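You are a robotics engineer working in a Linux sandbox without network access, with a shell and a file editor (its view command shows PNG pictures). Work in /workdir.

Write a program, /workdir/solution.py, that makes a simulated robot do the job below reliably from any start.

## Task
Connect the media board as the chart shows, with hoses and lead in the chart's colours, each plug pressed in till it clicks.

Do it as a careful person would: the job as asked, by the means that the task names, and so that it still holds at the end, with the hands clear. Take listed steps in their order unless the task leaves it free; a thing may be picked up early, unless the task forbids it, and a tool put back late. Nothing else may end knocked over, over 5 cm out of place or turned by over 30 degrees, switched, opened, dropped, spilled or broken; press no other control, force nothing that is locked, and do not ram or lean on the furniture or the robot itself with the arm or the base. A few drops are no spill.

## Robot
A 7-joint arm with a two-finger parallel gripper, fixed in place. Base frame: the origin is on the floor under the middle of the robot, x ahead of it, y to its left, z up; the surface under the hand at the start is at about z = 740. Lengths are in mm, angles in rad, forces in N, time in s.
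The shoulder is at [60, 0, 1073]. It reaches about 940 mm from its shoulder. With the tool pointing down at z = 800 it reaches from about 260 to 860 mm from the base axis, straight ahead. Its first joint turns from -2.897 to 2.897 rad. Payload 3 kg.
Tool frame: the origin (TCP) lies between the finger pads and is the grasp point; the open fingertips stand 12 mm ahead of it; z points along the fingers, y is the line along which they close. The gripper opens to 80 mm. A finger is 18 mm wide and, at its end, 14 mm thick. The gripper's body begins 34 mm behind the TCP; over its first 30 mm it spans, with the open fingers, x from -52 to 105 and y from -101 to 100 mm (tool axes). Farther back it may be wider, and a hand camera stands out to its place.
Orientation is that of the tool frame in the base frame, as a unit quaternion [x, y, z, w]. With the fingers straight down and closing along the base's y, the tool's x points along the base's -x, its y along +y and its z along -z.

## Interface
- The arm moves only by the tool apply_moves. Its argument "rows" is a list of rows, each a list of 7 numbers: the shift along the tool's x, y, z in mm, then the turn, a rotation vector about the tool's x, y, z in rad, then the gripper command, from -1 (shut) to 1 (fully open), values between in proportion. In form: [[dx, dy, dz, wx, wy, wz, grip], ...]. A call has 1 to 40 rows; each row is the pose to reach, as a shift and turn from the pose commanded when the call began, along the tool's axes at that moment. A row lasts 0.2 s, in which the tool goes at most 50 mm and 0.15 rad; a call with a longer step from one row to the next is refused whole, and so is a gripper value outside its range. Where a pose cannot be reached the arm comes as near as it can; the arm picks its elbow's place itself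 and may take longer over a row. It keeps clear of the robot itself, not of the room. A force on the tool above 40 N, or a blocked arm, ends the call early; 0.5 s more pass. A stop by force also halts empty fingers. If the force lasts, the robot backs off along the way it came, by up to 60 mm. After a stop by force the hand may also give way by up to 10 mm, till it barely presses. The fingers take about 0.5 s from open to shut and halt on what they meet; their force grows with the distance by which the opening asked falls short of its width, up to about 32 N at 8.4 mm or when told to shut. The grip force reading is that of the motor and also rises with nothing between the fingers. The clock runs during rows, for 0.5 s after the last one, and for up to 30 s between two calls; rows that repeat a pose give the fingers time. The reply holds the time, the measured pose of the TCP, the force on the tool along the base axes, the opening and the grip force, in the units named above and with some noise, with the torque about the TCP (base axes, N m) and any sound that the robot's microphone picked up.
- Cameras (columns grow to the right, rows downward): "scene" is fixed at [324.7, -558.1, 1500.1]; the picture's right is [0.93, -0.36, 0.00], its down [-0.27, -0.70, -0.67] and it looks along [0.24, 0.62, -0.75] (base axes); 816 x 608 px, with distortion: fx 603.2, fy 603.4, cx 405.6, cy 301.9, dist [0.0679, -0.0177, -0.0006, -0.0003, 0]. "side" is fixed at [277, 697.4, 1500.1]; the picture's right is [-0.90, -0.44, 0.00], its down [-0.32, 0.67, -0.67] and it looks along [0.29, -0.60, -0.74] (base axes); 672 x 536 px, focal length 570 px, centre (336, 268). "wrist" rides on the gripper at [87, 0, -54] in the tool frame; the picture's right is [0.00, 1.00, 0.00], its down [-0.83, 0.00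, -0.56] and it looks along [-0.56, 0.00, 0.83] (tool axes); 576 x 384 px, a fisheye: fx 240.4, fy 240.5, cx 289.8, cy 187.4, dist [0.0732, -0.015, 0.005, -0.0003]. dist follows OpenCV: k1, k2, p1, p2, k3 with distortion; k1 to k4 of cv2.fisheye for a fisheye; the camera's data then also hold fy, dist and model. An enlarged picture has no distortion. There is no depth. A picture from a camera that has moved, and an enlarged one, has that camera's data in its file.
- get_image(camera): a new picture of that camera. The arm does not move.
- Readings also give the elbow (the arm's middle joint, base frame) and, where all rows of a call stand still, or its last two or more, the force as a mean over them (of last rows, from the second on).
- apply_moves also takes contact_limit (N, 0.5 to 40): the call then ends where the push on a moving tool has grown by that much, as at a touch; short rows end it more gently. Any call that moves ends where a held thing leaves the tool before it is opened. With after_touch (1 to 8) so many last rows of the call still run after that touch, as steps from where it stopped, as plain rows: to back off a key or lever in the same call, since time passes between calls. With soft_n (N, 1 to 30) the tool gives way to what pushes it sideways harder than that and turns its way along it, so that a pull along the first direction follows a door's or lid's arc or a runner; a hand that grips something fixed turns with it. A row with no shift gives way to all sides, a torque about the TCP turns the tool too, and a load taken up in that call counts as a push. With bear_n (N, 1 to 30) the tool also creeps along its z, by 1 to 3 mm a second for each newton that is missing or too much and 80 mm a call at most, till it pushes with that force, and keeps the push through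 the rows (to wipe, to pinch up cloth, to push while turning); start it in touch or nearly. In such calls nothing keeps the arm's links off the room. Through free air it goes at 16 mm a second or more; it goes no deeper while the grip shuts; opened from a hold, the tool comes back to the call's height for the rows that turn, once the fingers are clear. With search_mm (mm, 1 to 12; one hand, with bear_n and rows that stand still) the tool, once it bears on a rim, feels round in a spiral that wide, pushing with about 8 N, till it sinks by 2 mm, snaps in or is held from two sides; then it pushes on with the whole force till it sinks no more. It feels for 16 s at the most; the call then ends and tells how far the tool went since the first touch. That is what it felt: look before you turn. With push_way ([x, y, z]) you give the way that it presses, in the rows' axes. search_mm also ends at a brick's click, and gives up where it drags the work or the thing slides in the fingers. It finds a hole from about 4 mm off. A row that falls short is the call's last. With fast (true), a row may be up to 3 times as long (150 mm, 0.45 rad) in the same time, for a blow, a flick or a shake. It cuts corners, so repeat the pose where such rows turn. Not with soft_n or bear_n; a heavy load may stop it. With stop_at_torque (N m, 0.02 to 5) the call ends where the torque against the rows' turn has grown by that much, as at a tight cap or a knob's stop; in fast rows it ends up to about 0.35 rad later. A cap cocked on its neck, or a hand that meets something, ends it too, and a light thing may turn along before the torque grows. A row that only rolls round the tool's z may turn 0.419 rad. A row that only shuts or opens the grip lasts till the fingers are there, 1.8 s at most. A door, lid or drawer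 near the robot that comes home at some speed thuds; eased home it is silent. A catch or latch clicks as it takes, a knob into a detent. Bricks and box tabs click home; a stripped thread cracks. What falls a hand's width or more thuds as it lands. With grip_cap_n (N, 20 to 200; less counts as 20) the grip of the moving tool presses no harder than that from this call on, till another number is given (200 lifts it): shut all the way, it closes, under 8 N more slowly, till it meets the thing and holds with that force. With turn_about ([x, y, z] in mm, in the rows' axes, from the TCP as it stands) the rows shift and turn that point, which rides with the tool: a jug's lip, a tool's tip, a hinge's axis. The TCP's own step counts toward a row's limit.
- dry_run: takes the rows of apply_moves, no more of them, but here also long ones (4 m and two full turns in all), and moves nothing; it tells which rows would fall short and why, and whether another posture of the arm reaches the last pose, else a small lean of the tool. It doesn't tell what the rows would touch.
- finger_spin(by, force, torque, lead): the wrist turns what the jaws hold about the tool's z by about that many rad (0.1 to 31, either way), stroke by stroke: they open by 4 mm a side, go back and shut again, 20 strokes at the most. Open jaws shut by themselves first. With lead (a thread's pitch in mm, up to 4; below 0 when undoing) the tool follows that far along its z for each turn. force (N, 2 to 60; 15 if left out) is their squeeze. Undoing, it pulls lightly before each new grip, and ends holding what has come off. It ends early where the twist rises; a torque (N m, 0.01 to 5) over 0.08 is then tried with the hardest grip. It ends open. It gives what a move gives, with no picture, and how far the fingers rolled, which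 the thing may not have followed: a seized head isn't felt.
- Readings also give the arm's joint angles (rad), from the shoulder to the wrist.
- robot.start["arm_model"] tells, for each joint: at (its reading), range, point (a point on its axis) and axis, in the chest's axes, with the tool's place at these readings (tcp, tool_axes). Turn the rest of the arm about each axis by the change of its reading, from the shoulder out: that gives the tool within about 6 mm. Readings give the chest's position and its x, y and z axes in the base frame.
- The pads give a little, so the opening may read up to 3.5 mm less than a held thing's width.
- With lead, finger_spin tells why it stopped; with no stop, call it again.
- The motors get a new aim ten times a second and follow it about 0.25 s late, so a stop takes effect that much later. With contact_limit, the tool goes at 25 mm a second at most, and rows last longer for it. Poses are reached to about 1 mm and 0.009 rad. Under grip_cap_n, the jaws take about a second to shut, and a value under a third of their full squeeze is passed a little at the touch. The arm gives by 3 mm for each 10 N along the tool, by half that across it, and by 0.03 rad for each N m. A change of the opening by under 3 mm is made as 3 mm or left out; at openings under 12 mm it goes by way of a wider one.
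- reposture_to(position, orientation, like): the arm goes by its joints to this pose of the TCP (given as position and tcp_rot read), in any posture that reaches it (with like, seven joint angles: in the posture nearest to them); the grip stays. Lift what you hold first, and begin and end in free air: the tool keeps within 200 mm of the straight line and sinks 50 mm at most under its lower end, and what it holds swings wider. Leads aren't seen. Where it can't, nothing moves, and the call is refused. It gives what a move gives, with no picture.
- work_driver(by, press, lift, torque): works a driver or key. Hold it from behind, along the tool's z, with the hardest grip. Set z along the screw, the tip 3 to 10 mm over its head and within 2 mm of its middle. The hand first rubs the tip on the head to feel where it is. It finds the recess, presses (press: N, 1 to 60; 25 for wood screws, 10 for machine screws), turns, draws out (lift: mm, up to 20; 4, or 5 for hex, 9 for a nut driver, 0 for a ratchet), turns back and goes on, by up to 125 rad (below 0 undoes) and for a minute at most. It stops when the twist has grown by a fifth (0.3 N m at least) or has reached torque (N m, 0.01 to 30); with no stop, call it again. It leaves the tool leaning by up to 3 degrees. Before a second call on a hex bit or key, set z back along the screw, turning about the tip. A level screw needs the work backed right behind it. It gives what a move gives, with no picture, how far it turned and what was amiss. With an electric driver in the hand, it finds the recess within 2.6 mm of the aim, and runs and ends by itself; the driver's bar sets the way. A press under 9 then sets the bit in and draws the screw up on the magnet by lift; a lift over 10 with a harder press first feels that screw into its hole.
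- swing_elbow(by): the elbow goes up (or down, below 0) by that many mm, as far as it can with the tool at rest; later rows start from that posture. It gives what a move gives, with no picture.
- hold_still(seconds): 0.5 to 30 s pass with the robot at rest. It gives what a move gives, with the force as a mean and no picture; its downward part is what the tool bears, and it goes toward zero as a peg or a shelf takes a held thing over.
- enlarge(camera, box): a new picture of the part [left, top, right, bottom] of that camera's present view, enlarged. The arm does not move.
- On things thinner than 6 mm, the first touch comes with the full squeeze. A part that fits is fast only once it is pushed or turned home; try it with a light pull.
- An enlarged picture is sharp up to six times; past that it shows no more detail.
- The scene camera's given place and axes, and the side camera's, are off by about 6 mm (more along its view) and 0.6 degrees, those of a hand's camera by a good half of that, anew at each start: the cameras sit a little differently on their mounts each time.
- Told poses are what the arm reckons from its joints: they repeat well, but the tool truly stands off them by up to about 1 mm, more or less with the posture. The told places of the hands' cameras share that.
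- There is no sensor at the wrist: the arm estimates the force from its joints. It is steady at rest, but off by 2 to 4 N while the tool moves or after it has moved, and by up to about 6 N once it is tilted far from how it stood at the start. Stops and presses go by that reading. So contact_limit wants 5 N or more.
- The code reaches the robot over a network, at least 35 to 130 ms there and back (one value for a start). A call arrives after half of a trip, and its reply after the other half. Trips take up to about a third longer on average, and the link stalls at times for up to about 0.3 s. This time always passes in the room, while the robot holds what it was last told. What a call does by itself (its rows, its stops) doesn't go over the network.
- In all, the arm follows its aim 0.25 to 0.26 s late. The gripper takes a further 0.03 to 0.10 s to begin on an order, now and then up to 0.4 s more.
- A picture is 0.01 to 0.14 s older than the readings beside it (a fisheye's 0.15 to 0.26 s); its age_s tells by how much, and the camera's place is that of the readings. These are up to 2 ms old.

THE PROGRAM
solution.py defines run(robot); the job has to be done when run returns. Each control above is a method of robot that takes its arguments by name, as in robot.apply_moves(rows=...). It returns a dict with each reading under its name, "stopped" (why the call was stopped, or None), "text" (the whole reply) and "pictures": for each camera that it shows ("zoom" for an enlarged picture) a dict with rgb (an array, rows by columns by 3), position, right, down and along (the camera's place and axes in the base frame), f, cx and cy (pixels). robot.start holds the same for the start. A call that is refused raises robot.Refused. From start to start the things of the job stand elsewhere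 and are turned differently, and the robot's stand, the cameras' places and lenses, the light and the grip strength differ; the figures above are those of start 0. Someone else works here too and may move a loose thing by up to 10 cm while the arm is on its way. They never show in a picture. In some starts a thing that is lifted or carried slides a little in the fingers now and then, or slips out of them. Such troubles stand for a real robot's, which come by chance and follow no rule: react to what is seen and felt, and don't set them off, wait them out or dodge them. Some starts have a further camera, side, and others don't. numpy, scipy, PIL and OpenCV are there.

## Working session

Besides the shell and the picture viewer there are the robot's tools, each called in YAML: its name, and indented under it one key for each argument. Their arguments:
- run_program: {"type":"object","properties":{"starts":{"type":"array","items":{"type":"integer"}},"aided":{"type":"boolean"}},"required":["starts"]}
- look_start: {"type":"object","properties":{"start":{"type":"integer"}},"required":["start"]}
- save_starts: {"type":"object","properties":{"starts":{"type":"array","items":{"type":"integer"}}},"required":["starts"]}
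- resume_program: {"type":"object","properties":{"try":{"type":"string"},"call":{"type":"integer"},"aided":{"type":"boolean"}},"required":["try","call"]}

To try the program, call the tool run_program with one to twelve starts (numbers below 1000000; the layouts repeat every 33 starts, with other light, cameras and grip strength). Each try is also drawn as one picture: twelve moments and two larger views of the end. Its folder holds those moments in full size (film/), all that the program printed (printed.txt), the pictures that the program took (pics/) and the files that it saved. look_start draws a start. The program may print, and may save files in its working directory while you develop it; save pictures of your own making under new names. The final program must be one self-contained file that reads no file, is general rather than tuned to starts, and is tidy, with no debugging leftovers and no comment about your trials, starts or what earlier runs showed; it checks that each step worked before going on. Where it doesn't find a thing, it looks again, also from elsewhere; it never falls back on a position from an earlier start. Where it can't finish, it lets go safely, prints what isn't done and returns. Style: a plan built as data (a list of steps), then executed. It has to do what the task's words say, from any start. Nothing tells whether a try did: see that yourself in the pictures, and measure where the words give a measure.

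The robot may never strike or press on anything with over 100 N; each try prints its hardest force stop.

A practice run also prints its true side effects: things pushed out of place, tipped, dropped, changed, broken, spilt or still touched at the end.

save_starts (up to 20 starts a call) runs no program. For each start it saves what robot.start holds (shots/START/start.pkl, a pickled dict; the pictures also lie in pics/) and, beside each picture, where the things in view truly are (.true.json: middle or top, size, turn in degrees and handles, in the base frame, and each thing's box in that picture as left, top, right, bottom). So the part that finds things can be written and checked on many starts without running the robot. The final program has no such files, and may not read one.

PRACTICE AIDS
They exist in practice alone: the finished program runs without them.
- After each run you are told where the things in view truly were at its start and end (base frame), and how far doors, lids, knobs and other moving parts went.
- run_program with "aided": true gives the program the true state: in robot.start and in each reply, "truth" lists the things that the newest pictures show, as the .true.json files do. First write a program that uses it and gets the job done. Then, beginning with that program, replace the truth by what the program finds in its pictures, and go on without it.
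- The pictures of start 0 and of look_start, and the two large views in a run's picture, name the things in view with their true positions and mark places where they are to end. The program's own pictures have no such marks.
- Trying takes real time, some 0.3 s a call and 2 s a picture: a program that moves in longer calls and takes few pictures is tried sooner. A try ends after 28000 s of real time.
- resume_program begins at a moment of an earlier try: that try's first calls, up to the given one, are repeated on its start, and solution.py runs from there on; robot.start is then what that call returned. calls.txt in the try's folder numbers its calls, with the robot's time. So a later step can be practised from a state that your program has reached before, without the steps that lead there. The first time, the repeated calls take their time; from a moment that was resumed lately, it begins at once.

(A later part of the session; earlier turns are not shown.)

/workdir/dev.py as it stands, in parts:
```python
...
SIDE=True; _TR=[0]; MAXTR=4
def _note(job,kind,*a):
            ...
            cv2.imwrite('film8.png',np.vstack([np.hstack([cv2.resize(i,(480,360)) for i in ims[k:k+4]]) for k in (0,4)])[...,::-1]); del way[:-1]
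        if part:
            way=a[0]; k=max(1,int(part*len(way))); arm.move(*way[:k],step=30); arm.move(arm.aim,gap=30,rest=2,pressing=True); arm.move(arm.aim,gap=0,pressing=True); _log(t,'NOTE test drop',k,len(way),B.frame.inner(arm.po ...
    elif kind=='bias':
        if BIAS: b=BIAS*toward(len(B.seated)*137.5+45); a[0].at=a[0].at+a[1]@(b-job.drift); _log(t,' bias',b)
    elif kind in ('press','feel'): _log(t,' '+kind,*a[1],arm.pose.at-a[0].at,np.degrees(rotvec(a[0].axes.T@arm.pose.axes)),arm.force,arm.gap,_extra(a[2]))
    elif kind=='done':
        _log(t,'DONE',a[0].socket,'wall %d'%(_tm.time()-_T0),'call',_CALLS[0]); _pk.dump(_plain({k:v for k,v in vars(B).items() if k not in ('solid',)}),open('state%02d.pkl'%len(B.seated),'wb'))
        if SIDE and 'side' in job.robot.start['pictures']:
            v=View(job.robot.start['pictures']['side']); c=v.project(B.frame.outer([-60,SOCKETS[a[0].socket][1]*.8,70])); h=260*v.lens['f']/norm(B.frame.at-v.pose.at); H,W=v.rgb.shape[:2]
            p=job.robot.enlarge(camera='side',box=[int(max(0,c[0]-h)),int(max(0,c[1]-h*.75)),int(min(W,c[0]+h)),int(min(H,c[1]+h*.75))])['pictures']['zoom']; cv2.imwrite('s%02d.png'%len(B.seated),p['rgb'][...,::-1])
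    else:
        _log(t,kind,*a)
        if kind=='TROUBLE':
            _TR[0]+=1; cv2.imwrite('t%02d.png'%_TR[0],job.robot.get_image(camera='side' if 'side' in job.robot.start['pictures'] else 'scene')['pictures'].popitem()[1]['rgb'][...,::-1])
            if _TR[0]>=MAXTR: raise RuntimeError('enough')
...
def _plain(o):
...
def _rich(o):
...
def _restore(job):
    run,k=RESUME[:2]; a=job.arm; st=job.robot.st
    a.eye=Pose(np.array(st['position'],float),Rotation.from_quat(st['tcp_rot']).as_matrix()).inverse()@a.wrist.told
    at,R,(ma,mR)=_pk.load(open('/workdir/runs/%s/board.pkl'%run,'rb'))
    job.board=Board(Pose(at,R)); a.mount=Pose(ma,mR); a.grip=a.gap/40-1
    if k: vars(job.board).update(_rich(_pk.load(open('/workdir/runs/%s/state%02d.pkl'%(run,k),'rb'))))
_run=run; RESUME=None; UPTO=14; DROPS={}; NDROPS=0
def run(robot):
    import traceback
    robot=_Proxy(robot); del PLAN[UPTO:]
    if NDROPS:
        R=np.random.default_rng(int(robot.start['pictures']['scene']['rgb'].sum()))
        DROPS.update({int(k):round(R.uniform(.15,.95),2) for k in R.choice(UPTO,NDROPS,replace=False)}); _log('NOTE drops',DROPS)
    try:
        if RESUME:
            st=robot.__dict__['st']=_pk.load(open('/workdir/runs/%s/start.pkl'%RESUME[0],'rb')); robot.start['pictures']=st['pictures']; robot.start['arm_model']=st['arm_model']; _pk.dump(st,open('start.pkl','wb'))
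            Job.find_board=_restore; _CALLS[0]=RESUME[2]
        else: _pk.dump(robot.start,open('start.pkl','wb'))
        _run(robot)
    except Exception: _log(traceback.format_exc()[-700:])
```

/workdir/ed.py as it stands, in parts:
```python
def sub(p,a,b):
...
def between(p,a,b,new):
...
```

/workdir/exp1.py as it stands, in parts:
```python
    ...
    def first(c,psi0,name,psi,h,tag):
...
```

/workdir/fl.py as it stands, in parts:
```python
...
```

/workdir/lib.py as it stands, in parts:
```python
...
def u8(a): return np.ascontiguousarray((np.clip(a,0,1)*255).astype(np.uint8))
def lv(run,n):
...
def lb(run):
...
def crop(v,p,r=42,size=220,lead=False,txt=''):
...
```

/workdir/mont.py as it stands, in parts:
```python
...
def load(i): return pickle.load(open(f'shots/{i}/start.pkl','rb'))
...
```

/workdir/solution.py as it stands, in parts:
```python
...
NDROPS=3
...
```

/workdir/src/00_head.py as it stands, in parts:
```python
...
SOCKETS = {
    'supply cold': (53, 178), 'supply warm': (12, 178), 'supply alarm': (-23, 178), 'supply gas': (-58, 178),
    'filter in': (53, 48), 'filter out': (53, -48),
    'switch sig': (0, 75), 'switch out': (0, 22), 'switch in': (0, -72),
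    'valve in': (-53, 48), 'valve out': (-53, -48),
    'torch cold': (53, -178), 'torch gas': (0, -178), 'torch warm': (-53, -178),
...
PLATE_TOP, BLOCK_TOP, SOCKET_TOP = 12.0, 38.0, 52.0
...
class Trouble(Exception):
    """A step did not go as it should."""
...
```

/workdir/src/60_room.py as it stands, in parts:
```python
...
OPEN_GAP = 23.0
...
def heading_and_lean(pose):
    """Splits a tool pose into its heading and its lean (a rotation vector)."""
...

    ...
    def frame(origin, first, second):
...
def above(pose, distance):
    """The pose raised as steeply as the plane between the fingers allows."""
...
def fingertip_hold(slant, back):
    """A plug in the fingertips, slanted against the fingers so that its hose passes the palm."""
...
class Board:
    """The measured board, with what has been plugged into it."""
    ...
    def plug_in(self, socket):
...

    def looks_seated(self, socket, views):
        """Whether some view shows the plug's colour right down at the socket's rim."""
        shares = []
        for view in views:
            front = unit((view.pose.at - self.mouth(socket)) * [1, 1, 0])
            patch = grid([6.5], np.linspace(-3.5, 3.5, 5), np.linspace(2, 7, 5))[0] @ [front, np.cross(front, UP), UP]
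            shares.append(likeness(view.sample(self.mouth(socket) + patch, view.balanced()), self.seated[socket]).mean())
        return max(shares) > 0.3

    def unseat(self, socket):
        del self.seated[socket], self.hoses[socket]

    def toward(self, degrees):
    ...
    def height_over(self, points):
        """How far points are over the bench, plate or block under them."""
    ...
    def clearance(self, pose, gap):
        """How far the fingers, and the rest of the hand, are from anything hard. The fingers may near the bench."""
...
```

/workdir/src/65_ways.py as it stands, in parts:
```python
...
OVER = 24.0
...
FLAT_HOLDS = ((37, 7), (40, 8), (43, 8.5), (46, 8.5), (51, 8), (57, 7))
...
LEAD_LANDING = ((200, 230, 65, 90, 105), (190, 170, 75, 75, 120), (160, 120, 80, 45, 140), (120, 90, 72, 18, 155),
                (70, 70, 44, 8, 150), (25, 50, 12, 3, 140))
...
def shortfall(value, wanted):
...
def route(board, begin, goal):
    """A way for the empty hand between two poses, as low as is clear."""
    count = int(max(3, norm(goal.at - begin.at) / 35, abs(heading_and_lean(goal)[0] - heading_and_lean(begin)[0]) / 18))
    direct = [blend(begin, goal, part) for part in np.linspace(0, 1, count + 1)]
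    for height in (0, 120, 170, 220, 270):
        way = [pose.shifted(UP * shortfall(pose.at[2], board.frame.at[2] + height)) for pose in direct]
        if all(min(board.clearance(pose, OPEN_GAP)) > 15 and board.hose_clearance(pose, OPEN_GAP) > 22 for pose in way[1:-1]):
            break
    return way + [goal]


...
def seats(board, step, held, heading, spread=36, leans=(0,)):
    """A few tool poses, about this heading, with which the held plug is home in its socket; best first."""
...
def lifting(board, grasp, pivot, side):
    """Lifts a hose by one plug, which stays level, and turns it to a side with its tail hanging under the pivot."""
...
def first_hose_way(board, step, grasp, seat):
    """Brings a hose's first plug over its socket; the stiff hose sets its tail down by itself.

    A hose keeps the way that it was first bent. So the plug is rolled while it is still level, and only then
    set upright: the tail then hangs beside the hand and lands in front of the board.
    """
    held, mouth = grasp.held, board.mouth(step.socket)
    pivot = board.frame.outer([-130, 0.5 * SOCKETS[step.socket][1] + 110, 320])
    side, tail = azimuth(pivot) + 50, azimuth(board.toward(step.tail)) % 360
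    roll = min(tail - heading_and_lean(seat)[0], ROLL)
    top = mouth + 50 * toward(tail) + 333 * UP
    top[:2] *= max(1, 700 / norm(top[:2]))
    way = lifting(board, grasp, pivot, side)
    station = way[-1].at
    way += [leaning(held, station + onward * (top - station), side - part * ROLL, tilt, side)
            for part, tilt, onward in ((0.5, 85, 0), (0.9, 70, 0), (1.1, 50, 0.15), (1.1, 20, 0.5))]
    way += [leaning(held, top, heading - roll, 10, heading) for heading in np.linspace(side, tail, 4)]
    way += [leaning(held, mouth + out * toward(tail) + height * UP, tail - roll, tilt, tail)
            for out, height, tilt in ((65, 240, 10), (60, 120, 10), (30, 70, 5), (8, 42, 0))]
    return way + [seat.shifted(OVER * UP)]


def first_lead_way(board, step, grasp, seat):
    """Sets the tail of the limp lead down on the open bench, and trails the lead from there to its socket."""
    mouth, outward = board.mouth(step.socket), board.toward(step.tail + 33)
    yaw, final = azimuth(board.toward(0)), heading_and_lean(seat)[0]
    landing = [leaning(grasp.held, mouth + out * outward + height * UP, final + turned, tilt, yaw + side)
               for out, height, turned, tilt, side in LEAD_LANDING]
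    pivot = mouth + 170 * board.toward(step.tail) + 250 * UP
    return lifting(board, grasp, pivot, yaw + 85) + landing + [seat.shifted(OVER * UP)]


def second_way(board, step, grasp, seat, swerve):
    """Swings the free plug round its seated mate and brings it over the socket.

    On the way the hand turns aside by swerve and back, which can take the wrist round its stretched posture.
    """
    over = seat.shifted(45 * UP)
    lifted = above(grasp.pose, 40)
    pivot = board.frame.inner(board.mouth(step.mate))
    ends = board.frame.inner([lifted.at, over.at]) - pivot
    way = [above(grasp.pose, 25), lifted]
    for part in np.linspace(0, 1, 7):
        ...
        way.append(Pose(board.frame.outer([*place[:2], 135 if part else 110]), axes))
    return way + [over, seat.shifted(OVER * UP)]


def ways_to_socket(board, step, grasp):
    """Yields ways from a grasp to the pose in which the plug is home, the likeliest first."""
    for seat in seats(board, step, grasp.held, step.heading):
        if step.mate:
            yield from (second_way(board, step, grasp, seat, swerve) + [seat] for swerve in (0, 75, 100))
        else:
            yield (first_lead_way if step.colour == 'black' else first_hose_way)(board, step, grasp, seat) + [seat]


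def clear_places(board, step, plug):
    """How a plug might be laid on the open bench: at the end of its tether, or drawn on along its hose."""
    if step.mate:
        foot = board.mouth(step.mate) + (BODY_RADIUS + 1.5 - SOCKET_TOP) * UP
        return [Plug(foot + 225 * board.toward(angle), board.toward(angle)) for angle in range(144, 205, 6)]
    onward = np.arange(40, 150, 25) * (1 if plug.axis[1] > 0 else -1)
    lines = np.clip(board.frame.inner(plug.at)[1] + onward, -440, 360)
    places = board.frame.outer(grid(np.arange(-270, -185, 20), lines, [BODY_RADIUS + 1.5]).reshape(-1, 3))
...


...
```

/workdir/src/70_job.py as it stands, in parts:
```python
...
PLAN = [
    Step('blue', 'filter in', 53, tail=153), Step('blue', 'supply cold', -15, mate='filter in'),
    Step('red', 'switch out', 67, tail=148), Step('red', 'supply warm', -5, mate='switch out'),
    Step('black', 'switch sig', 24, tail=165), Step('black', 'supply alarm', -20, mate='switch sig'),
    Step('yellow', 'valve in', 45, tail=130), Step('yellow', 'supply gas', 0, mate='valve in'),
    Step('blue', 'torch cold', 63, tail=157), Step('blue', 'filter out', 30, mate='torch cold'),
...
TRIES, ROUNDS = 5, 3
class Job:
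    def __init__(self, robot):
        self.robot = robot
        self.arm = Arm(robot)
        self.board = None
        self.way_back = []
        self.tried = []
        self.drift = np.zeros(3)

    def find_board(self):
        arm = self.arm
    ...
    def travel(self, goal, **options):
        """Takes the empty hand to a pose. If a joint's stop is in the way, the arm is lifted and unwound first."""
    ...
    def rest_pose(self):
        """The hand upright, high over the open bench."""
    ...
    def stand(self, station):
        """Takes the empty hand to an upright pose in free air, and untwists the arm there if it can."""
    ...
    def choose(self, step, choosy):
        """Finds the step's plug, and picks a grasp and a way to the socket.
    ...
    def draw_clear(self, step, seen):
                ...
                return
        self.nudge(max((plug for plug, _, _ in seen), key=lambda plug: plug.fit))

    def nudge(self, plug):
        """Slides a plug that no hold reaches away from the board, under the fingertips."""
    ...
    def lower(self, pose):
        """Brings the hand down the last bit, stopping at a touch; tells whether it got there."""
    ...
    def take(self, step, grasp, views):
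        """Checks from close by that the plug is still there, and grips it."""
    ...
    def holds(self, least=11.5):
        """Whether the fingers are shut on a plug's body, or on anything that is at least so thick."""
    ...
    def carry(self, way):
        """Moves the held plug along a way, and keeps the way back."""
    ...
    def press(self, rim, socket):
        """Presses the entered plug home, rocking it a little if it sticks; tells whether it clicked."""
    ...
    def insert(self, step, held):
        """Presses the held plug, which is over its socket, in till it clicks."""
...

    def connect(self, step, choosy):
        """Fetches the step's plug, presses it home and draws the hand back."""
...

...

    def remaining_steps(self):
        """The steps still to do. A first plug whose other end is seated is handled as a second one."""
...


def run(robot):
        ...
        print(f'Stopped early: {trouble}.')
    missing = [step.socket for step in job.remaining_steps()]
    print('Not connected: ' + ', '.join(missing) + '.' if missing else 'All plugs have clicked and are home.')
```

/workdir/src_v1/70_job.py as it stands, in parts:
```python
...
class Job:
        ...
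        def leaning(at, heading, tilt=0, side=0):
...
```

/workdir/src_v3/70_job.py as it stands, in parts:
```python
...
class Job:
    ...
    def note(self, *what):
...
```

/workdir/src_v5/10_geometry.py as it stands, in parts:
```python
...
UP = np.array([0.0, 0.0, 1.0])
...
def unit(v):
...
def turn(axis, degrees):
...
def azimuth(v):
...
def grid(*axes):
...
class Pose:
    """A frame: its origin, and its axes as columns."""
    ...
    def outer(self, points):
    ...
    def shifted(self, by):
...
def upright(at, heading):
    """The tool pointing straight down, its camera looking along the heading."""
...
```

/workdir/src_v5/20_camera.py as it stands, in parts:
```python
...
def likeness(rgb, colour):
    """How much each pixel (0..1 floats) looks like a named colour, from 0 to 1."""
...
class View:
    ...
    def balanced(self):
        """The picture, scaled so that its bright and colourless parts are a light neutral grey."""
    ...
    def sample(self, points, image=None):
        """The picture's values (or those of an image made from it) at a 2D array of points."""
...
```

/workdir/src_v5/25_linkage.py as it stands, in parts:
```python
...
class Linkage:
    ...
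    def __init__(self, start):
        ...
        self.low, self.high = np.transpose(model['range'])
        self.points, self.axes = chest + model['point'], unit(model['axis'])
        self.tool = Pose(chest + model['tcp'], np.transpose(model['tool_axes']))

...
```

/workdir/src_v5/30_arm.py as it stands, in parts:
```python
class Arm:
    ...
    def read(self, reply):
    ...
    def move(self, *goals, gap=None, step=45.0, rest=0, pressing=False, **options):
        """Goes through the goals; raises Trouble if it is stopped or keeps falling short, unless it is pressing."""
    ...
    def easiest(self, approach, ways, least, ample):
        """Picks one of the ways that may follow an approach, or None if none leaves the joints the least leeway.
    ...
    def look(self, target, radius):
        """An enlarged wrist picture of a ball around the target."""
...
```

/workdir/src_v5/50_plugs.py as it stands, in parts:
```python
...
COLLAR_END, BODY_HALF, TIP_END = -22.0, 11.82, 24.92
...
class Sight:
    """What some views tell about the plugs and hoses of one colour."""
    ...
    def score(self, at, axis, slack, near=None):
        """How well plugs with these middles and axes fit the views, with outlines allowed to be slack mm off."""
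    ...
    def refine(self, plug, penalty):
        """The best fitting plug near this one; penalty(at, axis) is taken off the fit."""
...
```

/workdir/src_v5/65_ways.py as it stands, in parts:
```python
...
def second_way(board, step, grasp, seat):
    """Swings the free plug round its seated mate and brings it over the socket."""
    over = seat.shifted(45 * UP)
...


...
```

```bash
cd /workdir && python3 - <<'E'
from ed import *
W='src/65_ways.py'; J='src/70_job.py'
between(W,"def first_lead_way","def second_way",'''def first_lead_way(board, step, grasp, seat, swerve):
    """Sets the tail of the limp lead down on the open bench, and trails the lead from there to its socket."""
    mouth, outward = board.mouth(step.socket), board.toward(step.tail + 33)
    yaw, final = azimuth(board.toward(0)), heading_and_lean(seat)[0]
    way = lifting(board, grasp, mouth + 170 * board.toward(step.tail) + 250 * UP, yaw + 85)
    for out, height, turned, tilt, side in LEAD_LANDING:
        heading = final + turned + swerve * np.sin(np.radians(2 * tilt))
        way.append(leaning(grasp.held, mouth + out * outward + height * UP, heading, tilt, yaw + side))
    return way


''')
between(W,"def ways_to_socket","def clear_places",'''def ways_to_socket(board, step, grasp):
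    """Yields ways from a grasp to the pose in which the plug is home, the likeliest first.

    A swerve turns the hand aside and back on the way, which can take the wrist round its stretched posture.
    """
    for seat in seats(board, step, grasp.held, step.heading):
        if step.mate:
            ways = (second_way(board, step, grasp, seat, swerve) for swerve in (0, 75, 100))
        elif step.colour == 'black':
            ways = (first_lead_way(board, step, grasp, seat, swerve) for swerve in (20, 0))
        else:
            ways = [first_hose_way(board, step, grasp, seat)]
        yield from (way + [seat.shifted(OVER * UP), seat] for way in ways)


''')
sub(W,'''    """Swings the free plug round its seated mate and brings it over the socket.

    On the way the hand turns aside by swerve and back, which can take the wrist round its stretched posture.
    """''','''    """Swings the free plug round its seated mate and brings it over the socket."""''')
sub(W,"    return way + [over, seat.shifted(OVER * UP)]","    return way + [over]")
sub(W,"    return way + [seat.shifted(OVER * UP)]","    return way")
sub('src/25_linkage.py',"""        self.points, self.axes =""","""        # The first joint is kept to the front, so that the shoulder does not swing over.
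        self.low[0], self.high[0] = -1.9, 1.9
        self.points, self.axes =""")
E
cat > t37.py <<'E'
from lib import *
rows=[]
for run in ('037_start53','037_start69','034_start53','034_start58'):
    N=len(glob.glob(f'runs/{run}/v*.pkl')); B=Board(lb(run)); V=[lv(run,n) for n in range(N-6,N)]
    rows.append(np.hstack([crop(v,B.plug_in(s),r=26,size=250) for s in ('torch cold','filter out') for v in V[:3]]))
cv2.imwrite('/tmp/a.png',np.vstack(rows)[...,::-1])
E
python3 t37.py
```

```text
(no output)
```

View /tmp/a.png

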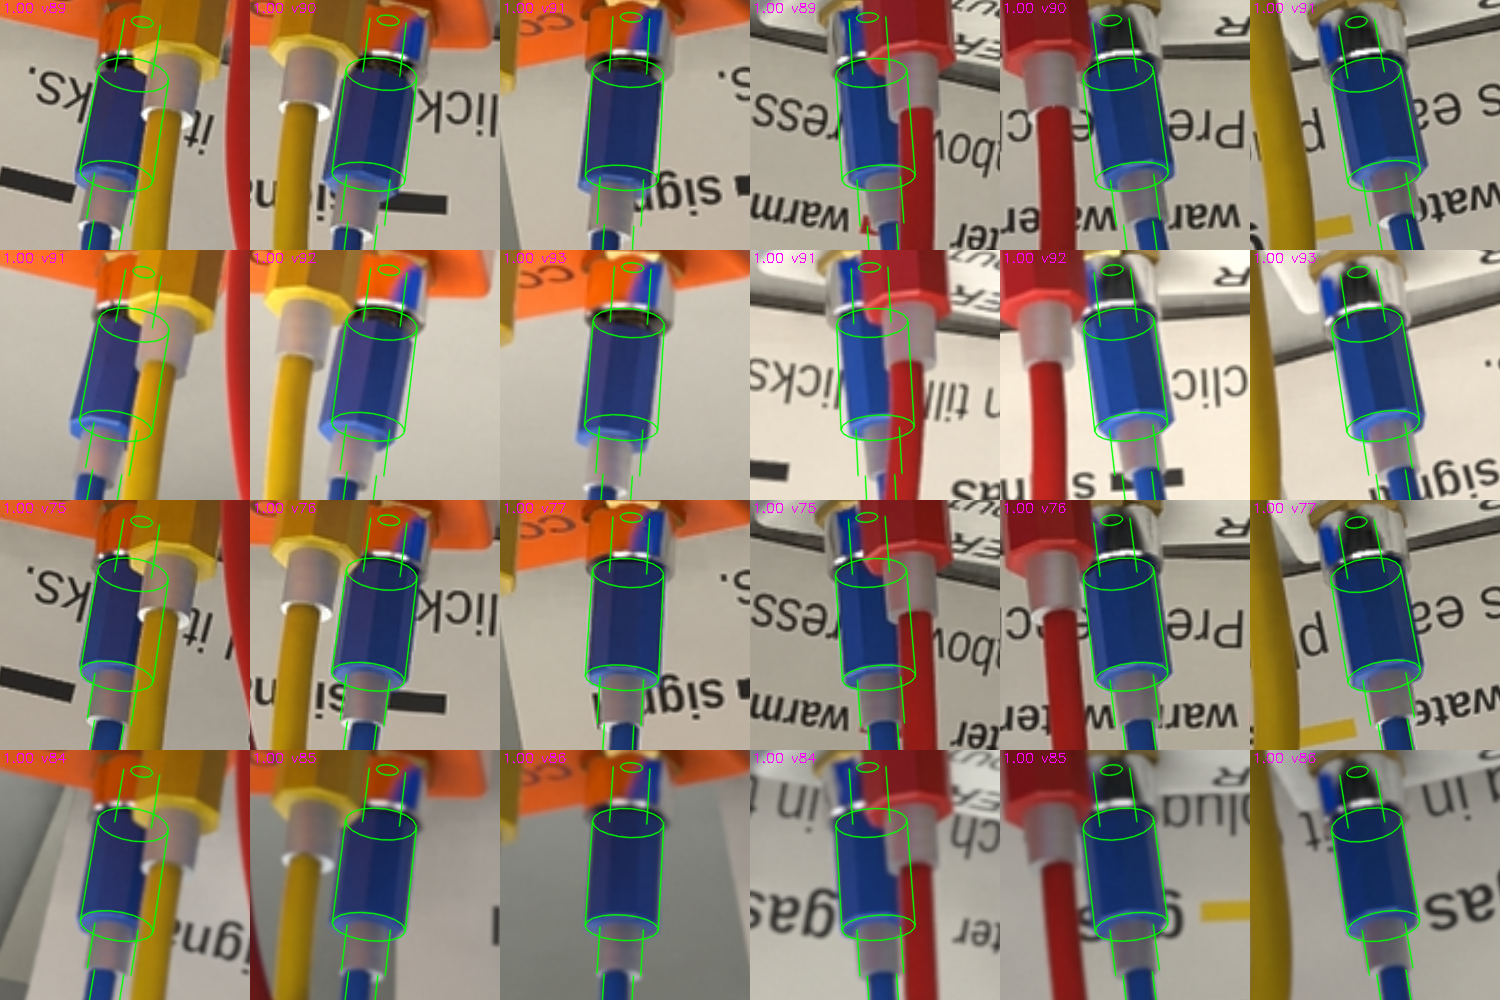

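```bash
cd /workdir && cat > t38.py <<'E'
from lib import *
import os,multiprocessing as mp
def ev(run):
    N=len(glob.glob(f'runs/{run}/v*.pkl')); B=Board(lb(run)); VV=[lv(run,n) for n in range(N-6,N)]; a=[];b=[];c=[]
    for st in PLAN:
        V=VV[:3] if SOCKETS[st.socket][1]<0 else VV[3:]; m=B.mouth(st.socket); g=[]
        for view in V:
            front = unit((view.pose.at - m) * [1, 1, 0])
            patch = grid([6.9], np.linspace(-3, 3, 5), np.arange(0.125, 6, .25))[0] @ [front, np.cross(front, UP), UP]
            g.append(6*(1-likeness(view.sample(m + patch, view.balanced()), st.colour).mean()))
        a.append(min(g))
        S=Sight(V,st.colour); S.outline=S.outline[(S.outline[:,0]!=1)&(S.outline[:,0]!=3)]
        h=np.arange(-2,8,.25); p=B.plug_in(st.socket); s=S.score(p.at+h[:,None]*UP,np.tile(p.axis,(len(h),1)),0.8); b.append(h[s.argmax()])
        q=S.refine(p,lambda at,ax:0); c.append(q.at[2]-p.at[2])
    return run,a,b,c
if __name__=='__main__':
    R=[os.path.basename(d) for d in sorted(glob.glob('runs/034*')+glob.glob('runs/037*')+glob.glob('runs/031*')) if not d.endswith(('037_start38','031_start43'))]
    O=mp.Pool(2).map(ev,R)
    print(' '*11,' '.join('%4s'%(s.socket[:2]+s.socket.split()[1][:2]) for s in PLAN))
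    for k in (1,3):
        for o in O: print(o[0],' '.join('%4.1f'%x for x in o[k]))
        print()
    print(np.array([o[2] for o in O]).T[[4,5,8]])
E
python3 t38.py
```

```text
            fiin suco swou suwa swsi sual vain suga toco fiou swin toga towa vaou
031_start33  0.0  0.3  0.0  0.4  0.0  0.0  0.0  0.0  0.1  0.0  0.0  0.0  0.0  0.0
031_start34  0.0  0.1  0.0  0.3  0.0  0.0  0.0  0.0  0.0  0.0  0.1  0.4  0.0  0.0
031_start42  0.0  0.0  0.0  0.0  0.0  0.0  0.0  0.0  0.0  0.0  0.0  0.0  0.0  0.0
031_start46  0.0  0.0  0.0  0.0  0.0  0.0  0.0  0.0  0.0  0.0  0.0  0.1  0.0  0.0
031_start47  0.0  0.0  0.0  0.0  0.0  0.0  0.0  0.0  0.0  0.0  0.0  0.0  0.0  0.0
031_start48  0.0  0.0  0.0  0.1  0.0  0.0  0.0  0.0  0.0  0.0  0.0  1.3  0.0  0.0
031_start49  0.0  0.0  0.0  0.0  0.0  0.0  0.0  0.0  0.0  0.0  0.0  1.2  0.0  0.0
034_start51  0.0  0.0  0.0  0.0  0.0  0.0  0.0  0.0  0.1  0.0  0.0  1.1  0.0  0.0
034_start53  0.0  0.0  0.0  0.0  0.0  0.0  0.0  0.0  0.0  0.0  0.0  0.6  0.0  0.0
034_start54  0.0  0.0  0.0  0.1  0.0  0.0  0.0  0.0  0.0  0.0  0.0  0.0  0.0  0.0
034_start55  0.0  0.4  0.0  0.5  0.0  0.0  0.0  0.0  0.1  0.0  0.0  1.1  0.0  0.0
034_start58  0.0  0.2  0.0  0.3  0.0  0.0  0.0  0.0  0.0  0.0  0.0  0.3  0.0  0.0
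034_start59  0.0  0.0  0.0  0.1  0.0  0.0  0.0  0.0  0.0  0.0  0.0  0.0  0.0  0.0
034_start60  0.0  0.0  0.0  0.1  0.0  0.0  0.0  0.0  0.0  0.0  0.0  0.0  0.0  0.0
034_start62  0.0  0.0  0.0  0.0  0.0  0.0  0.0  0.0  0.0  0.0  0.0  0.1  0.0  0.0
034_start64  0.0  0.1  0.0  0.1  0.0  0.0  0.0  0.0  0.2  0.0  0.0  0.2  0.0  0.0
034_start65  0.0  0.1  0.0  0.2  0.0  0.1  0.0  0.0  0.0  0.0  0.0  0.0  0.0  0.0
034_start69  0.0  0.0  0.0  0.0  0.0  0.0  0.0  0.0  0.1  0.0  0.0  0.6  0.0  0.0
034_start76  0.0  0.0  0.0  0.0  0.0  0.0  0.0  0.0  0.0  0.0  0.0  1.6  0.0  0.0
037_start52  0.1  0.4  0.0  0.6  0.0  0.0  0.0  0.0  0.1  0.0  0.0  0.0  0.0  0.0
037_start53  0.0  0.0  0.0  0.1  0.0  0.0  0.0  0.0  2.4  0.0  0.0  0.4  0.0  0.0
037_start55  0.4  1.0  0.0  0.9  0.0  0.0  0.0  0.0  0.3  0.0  0.0  0.3  0.0  0.0
037_start58  0.0  0.2  0.0  0.4  0.0  0.0  0.0  0.0  0.1  0.0  0.0  0.1  0.0  0.0
037_start69  0.0  0.0  0.0  0.1  0.0  0.0  0.0  0.0  3.2  0.0  0.0  1.0  0.0  0.0

031_start33  0.5 -0.1 -0.7 -0.2  0.2 -1.8  0.2 -0.5 -0.4 -1.1 -0.4 -0.6 -0.9 -0.6
031_start34 -1.1  0.4 -0.6 -0.0 -0.4 -2.0 -0.2 -0.5 -0.9 -0.6 -0.0 -1.2 -3.0 -0.5
031_start42 -0.6 -0.6 -0.1 -0.1 -0.0 -1.7  0.1 -0.1 -0.8 -1.0 -1.0 -1.1 -0.8 -1.4
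031_start46 -1.2 -0.2 -0.8  0.3 -0.2  0.3 -0.1 -0.1 -0.3 -1.3 -0.5 -0.5 -2.0 -0.4
031_start47 -1.0 -0.7 -0.7 -0.4  0.2 -1.6 -0.1 -0.6 -1.0 -0.6 -1.0 -0.9 -1.0 -1.4
031_start48 -1.1 -0.2 -1.2  0.7 -0.8  0.5 -0.3 -0.5 -1.5 -0.9 -0.6 -0.8 -0.7 -0.1
031_start49 -1.0  0.2 -0.9  0.3 -2.8 -2.1 -0.7 -0.7 -1.4 -1.3 -0.5 -1.3 -3.9 -0.3
034_start51 -0.4 -0.8 -0.7 -0.1 -0.0  0.2 -0.4 -0.6 -1.0 -0.9 -0.7 -0.4 -2.6 -0.6
034_start53 -0.8  0.3 -1.0 -0.1  0.2 -0.0 -0.5 -1.3  0.4 -1.5 -1.6 -3.3 -3.4  0.1
034_start54 -1.0  0.2 -1.2  0.0 -0.5 -1.8 -0.7 -0.8 -0.6 -0.6  0.3 -0.7 -2.9 -0.6
034_start55 -0.1 -0.0 -0.8 -0.0 -0.2  0.2 -0.1 -0.3 -2.1 -1.1 -0.4 -1.0 -2.5 -0.7
034_start58 -0.3 -0.0 -0.7  0.3 -0.1 -1.1 -0.1 -0.6 -1.2 -1.3 -0.9 -3.1 -0.8 -1.0
034_start59 -0.3 -0.5 -1.0  0.2  0.1 -0.8 -0.0 -0.3 -0.9 -0.7  0.4 -1.3 -1.3 -1.2
034_start60 -0.7 -0.3 -1.2 -0.1 -0.4 -0.2 -0.5 -0.6 -0.6 -1.1 -0.5 -0.2 -3.4 -0.7
034_start62 -1.4 -0.9 -1.5  0.0 -1.6 -0.4 -0.5 -1.0 -0.4 -0.2 -0.6 -0.5 -2.6 -0.1
034_start64 -0.5 -0.4 -0.3 -0.3  0.1  0.2  0.4 -1.0 -0.1 -0.6 -0.5 -1.4 -2.5 -1.2
034_start65 -0.4  0.3 -3.1  0.6 -3.8 -0.3 -0.7 -0.3 -0.8 -0.0 -1.2 -2.6 -2.9 -0.4
034_start69 -0.2  1.2 -0.6  0.7 -0.9  0.2  1.1  0.1 -1.0 -1.4 -0.6 -0.6 -0.8 -0.7
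034_start76 -0.6 -0.8 -0.2 -0.5 -0.1 -2.6 -0.4 -1.2 -1.2 -1.1 -1.0 -0.9 -0.4 -1.0
037_start52 -0.4  0.7 -0.5  0.4  0.1 -0.4 -0.2  0.4 -0.8 -1.1 -0.8 -1.1 -1.3 -0.7
037_start53 -0.4 -1.0 -1.3 -0.1 -0.2 -0.1 -0.3 -0.5  1.5 -0.6 -1.4 -3.8 -2.9  0.1
037_start55 -0.2  0.3 -1.6  0.5 -0.2  0.4  0.2 -0.4 -0.5 -1.0 -0.8 -0.5 -0.9 -0.1
037_start58 -0.5 -0.1 -0.9  0.1 -0.5 -0.4 -0.2 -0.2 -0.9 -0.7 -0.8 -0.6 -0.7 -0.6
037_start69 -0.5  0.9 -0.0  0.2 -0.3 -1.2  0.2 -0.9  2.0 -0.7 -0.4 -0.7 -1.4 -0.2

[[ 0.25  0.25 -0.25  0.    0.5   0.    0.5  -1.   -0.25  0.    0.    0.25 -0.25 -0.5  -1.5   0.25 -1.   -0.75  0.    0.25 -0.25  0.    0.   -0.25]
 [ 0.25  0.5   0.    0.25  0.5   0.75  0.   -0.25  0.25  0.25 -0.25 -0.75  0.    0.    0.    0.25 -0.5   0.5  -0.75  0.25  0.    0.25  0.5   0.75]
 [-0.5  -0.75 -1.   -1.   -0.75 -1.5  -1.   -1.    0.25 -0.5  -1.   -0.75 -1.   -0.75 -0.5  -0.5  -0.75 -0.75 -1.   -0.5  -1.25  0.   -0.75 -0.75]]
```

```bash
cd /workdir && python3 fl.py 037_start38 | awk '/TROUBLE filter out the plug/,/not found/' | cut -c1-200; python3 - <<'E'
from lib import *
import re
L=open('runs/037_start38/log.txt').read(); L=L[L.index('TROUBLE filter out the plug'):]; n=int(re.search(r'plugs blue \[(\d+)',L)[1])
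N=len(glob.glob('runs/037_start38/v*.pkl'))
ims=[cv2.resize(u8(lv('037_start38',k).rgb),(520,520))[::-1,::-1] for k in (n+6,n+7)]
ims.append(cv2.resize(cv2.imread('runs/037_start38/t09.png')[...,::-1][60:360,200:500],(520,520)))
cv2.imwrite('/tmp/a.png',np.hstack(ims)[...,::-1])
E
```

```text
617.7 TROUBLE filter out the plug slipped out of the fingers 0.0
625.0 plugs blue [93, 94] 0.32 [-37.4 -71.8 39.3] 143 -1
629.0 plugs blue [95, 96] 0.34 [-58.8 66.7 50.5] -115 -27
634.0 plugs blue [97, 98]
639.1 plugs blue [99, 100] 0.51 [ 50.8 -176.8 63.5] 159 -82
644.5 plugs blue [101, 102]
644.5 TROUBLE filter out its plug was not found 79.6
```

View /tmp/a.png

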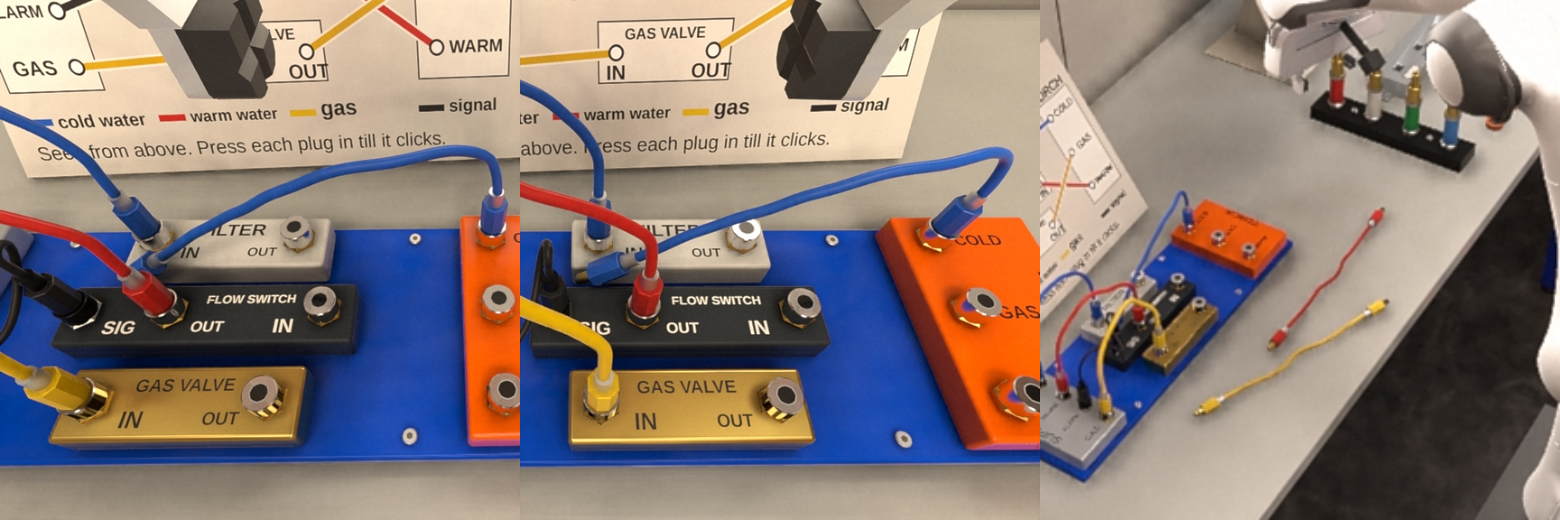

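```bash
cd /workdir && python3 - <<'E'
from ed import *
W='src/65_ways.py'; J='src/70_job.py'; R='src/60_room.py'
between(R,"    def looks_seated","    def unseat",'''    def rise(self, socket, views):
        """How far over the socket's rim its plug's colour begins, in the clearest view; 12 mm at the most."""
        shares = []
        for view in views:
            front = unit((view.pose.at - self.mouth(socket)) * [1, 1, 0])
            patch = grid([6.9], np.linspace(-3, 3, 5), np.arange(0.1, 12, 0.2))[0] @ [front, np.cross(front, UP), UP]
            seen = view.sample(self.mouth(socket) + patch, view.balanced())
            shares.append(np.mean(likeness(seen, self.seated[socket]) > 0.25))
        return 12 * (1 - max(shares))

''')
sub(W,"def clear_places",'''def withdrawal(seat):
    """The way of the opened hand back from a seated plug."""
    along = seat.axes[:, 2]
    return [seat.shifted(-70 * along), seat.shifted(20 * UP - 120 * along)]


def clear_places''')
sub(J,"        self.way_back = []\n        self.tried = []\n","        self.way_back = []\n        self.ways_out = {}\n        self.tried = []\n        self.doubtful = False\n")
between(J,"    def connect(self","    def remaining_steps",'''    def withdraw(self):
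        self.arm.move(self.arm.aim, gap=OPEN_GAP, pressing=True)
        self.arm.move(*withdrawal(self.arm.aim))

    def connect(self, step, choosy):
        """Fetches the step's plug, presses it home and draws the hand back."""
        grasp, views, way = self.choose(step, choosy)
        self.take(step, grasp, views)
        self.carry(way[:-1])
        self.insert(step, grasp.held)
        self.ways_out[step.socket], self.way_back = self.way_back, []
        self.board.seat(step)
        self.withdraw()
        self.note('done', step)

    def regrip(self, step):
        """Takes hold again of a plug that stands in its socket; gives the pose in which it is home."""
        arm, board = self.arm, self.board
        ways = ([*route(board, arm.aim, withdrawal(seat)[1]), withdrawal(seat)[0], seat]
                for seat in seats(board, step, fingertip_hold(*FLAT_HOLDS[0]), step.heading, spread=90))
        way = arm.easiest([], ways, 0.0, 0.2)
        if not way:
            raise Trouble('there is no room to take its plug again')
        arm.move(*way[:-1], gap=OPEN_GAP)
        arm.move(way[-1], step=6, contact_limit=12)
        arm.move(arm.aim, gap=0, pressing=True)
        if not self.holds():
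            raise Trouble('the fingers did not get the plug')
        return way[-1]

    def press_again(self, step):
        """Presses a plug that has risen in its socket home again."""
        seat = self.regrip(step)
        if self.press(seat.shifted((TIP_END - BODY_HALF) * UP), step.socket):
            self.board.seat(step)
        self.withdraw()

    def unplug(self, step):
        """Pulls a first plug out again and lays its hose back on the bench."""
        seat = self.regrip(step)
        self.arm.move(seat.shifted(OVER * UP), step=4)
        if not self.holds():
            raise Trouble('the plug did not come out')
        self.board.unseat(step.socket)
        self.way_back = self.ways_out[step.socket]
        self.let_go()
        self.note('NOTE unplugged')

    def let_go(self):
        """Puts a held plug back where it came from, or else as low as it can; opens the fingers and lifts them."""
        arm, board = self.arm, self.board
        way, self.way_back = self.way_back, []
        try:
            if len(way) > 1 and self.holds():
                arm.move(*way[:-1], step=30)
                self.lower(way[-1])
            elif len(way) > 1 and self.holds(least=2):
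                # Held by its hose, the plug may meet the bench or the hose come taut before the way ends.
                arm.move(*way[:-1], step=10, contact_limit=7)
        except Trouble:
            self.note('NOTE way back failed')
            low = arm.pose
            while min(board.clearance(low.shifted(-10 * UP), OPEN_GAP)) > 20:
                low = low.shifted(-10 * UP)
            arm.move(low, step=10, contact_limit=6, pressing=True)
        arm.move(arm.pose, gap=max(arm.gap, OPEN_GAP), pressing=True)
        arm.move(above(arm.pose, shortfall(board.height_over(arm.pose.at), 90)), pressing=True)

    def attempt(self, action, step, **options):
        """Runs an action on a step; after trouble the hand lets go."""
        try:
            action(step, **options)
        except (Trouble, self.robot.Refused) as trouble:
            print(f'{step.socket}: {trouble}.')
            self.note('TROUBLE', step.socket, trouble, self.arm.gap)
            self.doubtful = self.doubtful or bool(step.mate)
            self.let_go()

    def due(self, step):
        """Whether a step is still to do and can be begun."""
        return step.socket not in self.board.seated and (not step.mate or step.mate in self.board.seated)

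    def persist(self, step):
        """Tries a step till it is done, a few times at the most."""
        self.tried = []
        for count in range(TRIES):
            if self.due(step):
                self.attempt(self.connect, step, choosy=not (count or step.mate))

    def carry_out(self, step):
        """Does a step. If a hose's second plug cannot be had, the hose is laid back and begun anew."""
        self.persist(step)
        if self.due(step) and step.tail is None:
            first = next(other for other in PLAN if other.socket == step.mate)
            self.attempt(self.unplug, first)
            self.persist(first)
            self.persist(step)
        if self.doubtful:
            self.inspect()

    def rises(self):
        """Looks from the front how far each plug that has clicked stands out of its socket."""
        board, rises = self.board, {}
        self.stand(self.rest_pose())
        for side in (-1, 1):
            views = []
            for aside in (-1, 0, 1):
                pose = upright([-130, side * 113 + aside * 60, 175], 0)
                pose = Pose(pose.at, turn(UP, -25 * aside) @ turn([0, 1, 0], -22) @ pose.axes)
                self.travel(board.frame @ pose, gap=80, rest=2)
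                views.append(self.arm.look(board.frame.outer([-20, side * 110, SOCKET_TOP]), 115))
            rises |= {socket: board.rise(socket, views) for socket in board.seated if SOCKETS[socket][1] * side > 0}
        return rises

    def inspect(self):
        """Checks that the plugs are still home, and presses those again that have only risen a little."""
        loose = {socket: rise for socket, rise in self.rises().items() if rise > 1.6}
        for socket in loose:
            print(f'{socket}: the plug is no longer home.')
            self.note('NOTE not home', socket, loose[socket])
            self.board.unseat(socket)
        for step in self.remaining_steps():
            if loose.get(step.socket, np.inf) < 8:
                self.attempt(self.press_again, step)
        self.doubtful = False

''')
E
sed -i 's/^        a.append(min(g))/        B.seated[st.socket]=st.colour; a.append(B.rise(st.socket,V)); continue/; s/for k in (1,3)/for k in (1,)/; s/^    print(np.array(\[o\[2\].*//' t38.py; python3 t38.py
```

```text
            fiin suco swou suwa swsi sual vain suga toco fiou swin toga towa vaou
031_start33  0.0  0.1  0.0  0.3  0.0  0.0  0.0  0.0  0.0  0.0  0.0  0.0  0.0  0.0
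031_start34  0.0  0.0  0.0  0.2  0.0  0.0  0.0  0.0  0.0  0.0  0.0  0.3  0.0  0.0
031_start42  0.0  0.0  0.0  0.0  0.0  0.0  0.0  0.0  0.0  0.0  0.0  0.0  0.0  0.0
031_start46  0.0  0.0  0.0  0.0  0.0  0.0  0.0  0.0  0.0  0.0  0.0  0.0  0.0  0.0
031_start47  0.0  0.0  0.0  0.0  0.0  0.0  0.0  0.0  0.0  0.0  0.0  0.0  0.0  0.0
031_start48  0.0  0.0  0.0  0.0  0.0  0.0  0.0  0.0  0.0  0.0  0.0  0.0  0.0  0.0
031_start49  0.0  0.0  0.0  0.0  0.0  0.0  0.0  0.0  0.0  0.0  0.0  0.0  0.0  0.0
034_start51  0.0  0.0  0.0  0.0  0.0  0.0  0.0  0.0  0.0  0.0  0.0  0.2  0.0  0.0
034_start53  0.0  0.0  0.0  0.0  0.0  0.0  0.0  0.0  0.0  0.0  0.0  0.0  0.0  0.0
034_start54  0.0  0.0  0.0  0.0  0.0  0.0  0.0  0.0  0.0  0.0  0.0  0.0  0.0  0.0
034_start55  0.0  0.2  0.0  0.4  0.0  0.0  0.0  0.0  0.0  0.0  0.0  0.0  0.0  0.0
034_start58  0.0  0.2  0.0  0.2  0.0  0.0  0.0  0.0  0.0  0.0  0.0  0.0  0.0  0.0
034_start59  0.0  0.0  0.0  0.0  0.0  0.0  0.0  0.0  0.0  0.0  0.0  0.0  0.0  0.0
034_start60  0.0  0.0  0.0  0.0  0.0  0.0  0.0  0.0  0.0  0.0  0.0  0.0  0.0  0.0
034_start62  0.0  0.0  0.0  0.0  0.0  0.0  0.0  0.0  0.0  0.0  0.0  0.0  0.0  0.0
034_start64  0.0  0.0  0.0  0.0  0.0  0.0  0.0  0.0  0.1  0.0  0.0  0.0  0.0  0.0
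034_start65  0.0  0.0  0.0  0.0  0.0  0.0  0.0  0.0  0.0  0.0  0.0  0.0  0.0  0.0
034_start69  0.0  0.0  0.0  0.0  0.0  0.0  0.0  0.0  0.0  0.0  0.0  0.0  0.0  0.0
034_start76  0.0  0.0  0.0  0.0  0.0  0.0  0.0  0.0  0.0  0.0  0.0  0.3  0.0  0.0
037_start52  0.0  0.3  0.0  0.5  0.0  0.0  0.0  0.0  0.1  0.0  0.0  0.0  0.0  0.0
037_start53  0.0  0.0  0.0  0.0  0.0  0.0  0.0  0.0  2.3  0.0  0.0  0.0  0.0  0.0
037_start55  0.4  0.9  0.0  0.8  0.0  0.0  0.0  0.0  0.2  0.0  0.0  0.0  0.0  0.0
037_start58  0.0  0.2  0.0  0.3  0.0  0.0  0.0  0.0  0.0  0.0  0.0  0.0  0.0  0.0
037_start69  0.0  0.0  0.0  0.0  0.0  0.0  0.0  0.0  2.9  0.0  0.0  0.0  0.0  0.0
```

```bash
cd /workdir && python3 - <<'E'
from ed import *
W='src/65_ways.py'; J='src/70_job.py'; R='src/60_room.py'
between(J,"    def inspect(self","    def remaining_steps",'''    def inspect(self):
        """Checks that the plugs are still home, and presses those again that have only risen a little."""
        rises = self.rises()
        self.risen = {socket for socket, rise in rises.items() if rise > 1.6}
        for step in PLAN:
            if step.socket in self.risen:
                print(f'{step.socket}: the plug is no longer home.')
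                self.note('NOTE not home', step.socket, rises[step.socket])
                if rises[step.socket] < 8:
                    self.attempt(self.press_again, step)
                else:
                    self.board.unseat(step.socket)
        self.doubtful = False

''')
sub(J,'''step.socket):
            self.board.seat(step)
        self.withdraw()''','''step.socket):
            self.risen.remove(step.socket)
        self.withdraw()''')
sub(J,"        self.doubtful = False\n        self.drift","        self.doubtful = False\n        self.risen = set()\n        self.drift")
sub(J,'''    missing = [step.socket for step in job.remaining_steps()]
''','''    missing = sorted(job.risen | {step.socket for step in job.remaining_steps()})
''')
sub(J,'''        self.nudge(max(''','''        if step.mate:
            raise Trouble('its plug lies where it cannot be reached')
        self.nudge(max(''')
sub('dev.py',"    if k: vars(job.board)","    import os\n    f='/workdir/runs/%s/ways%02d.pkl'%(run,k)\n    if os.path.exists(f): job.ways_out=_rich(_pk.load(open(f,'rb')))\n    if k: vars(job.board)")
sub('dev.py',"        if SIDE and 'side'","        _pk.dump(_plain(job.ways_out),open('ways%02d.pkl'%len(B.seated),'wb'))\n        if SIDE and 'side'")
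sub('dev.py',"    if NDROPS:","""    if LOSE:
        _ch=Job.choose
        def ch(s,st,choosy):
            if LOSE.get(st.socket): LOSE[st.socket]-=1; _TR[0]-=1; raise Trouble('test')
            return _ch(s,st,choosy)
        Job.choose=ch
    if NDROPS:""")
sub('dev.py',"NDROPS=0","NDROPS=0; LOSE={}")
E
./b.sh MAXTR=20 "DROPS={1:0.73,3:0.82,5:0.82,7:0.73,9:0.82,12:0.82,13:0.73}"
```

```text
(no output)
```

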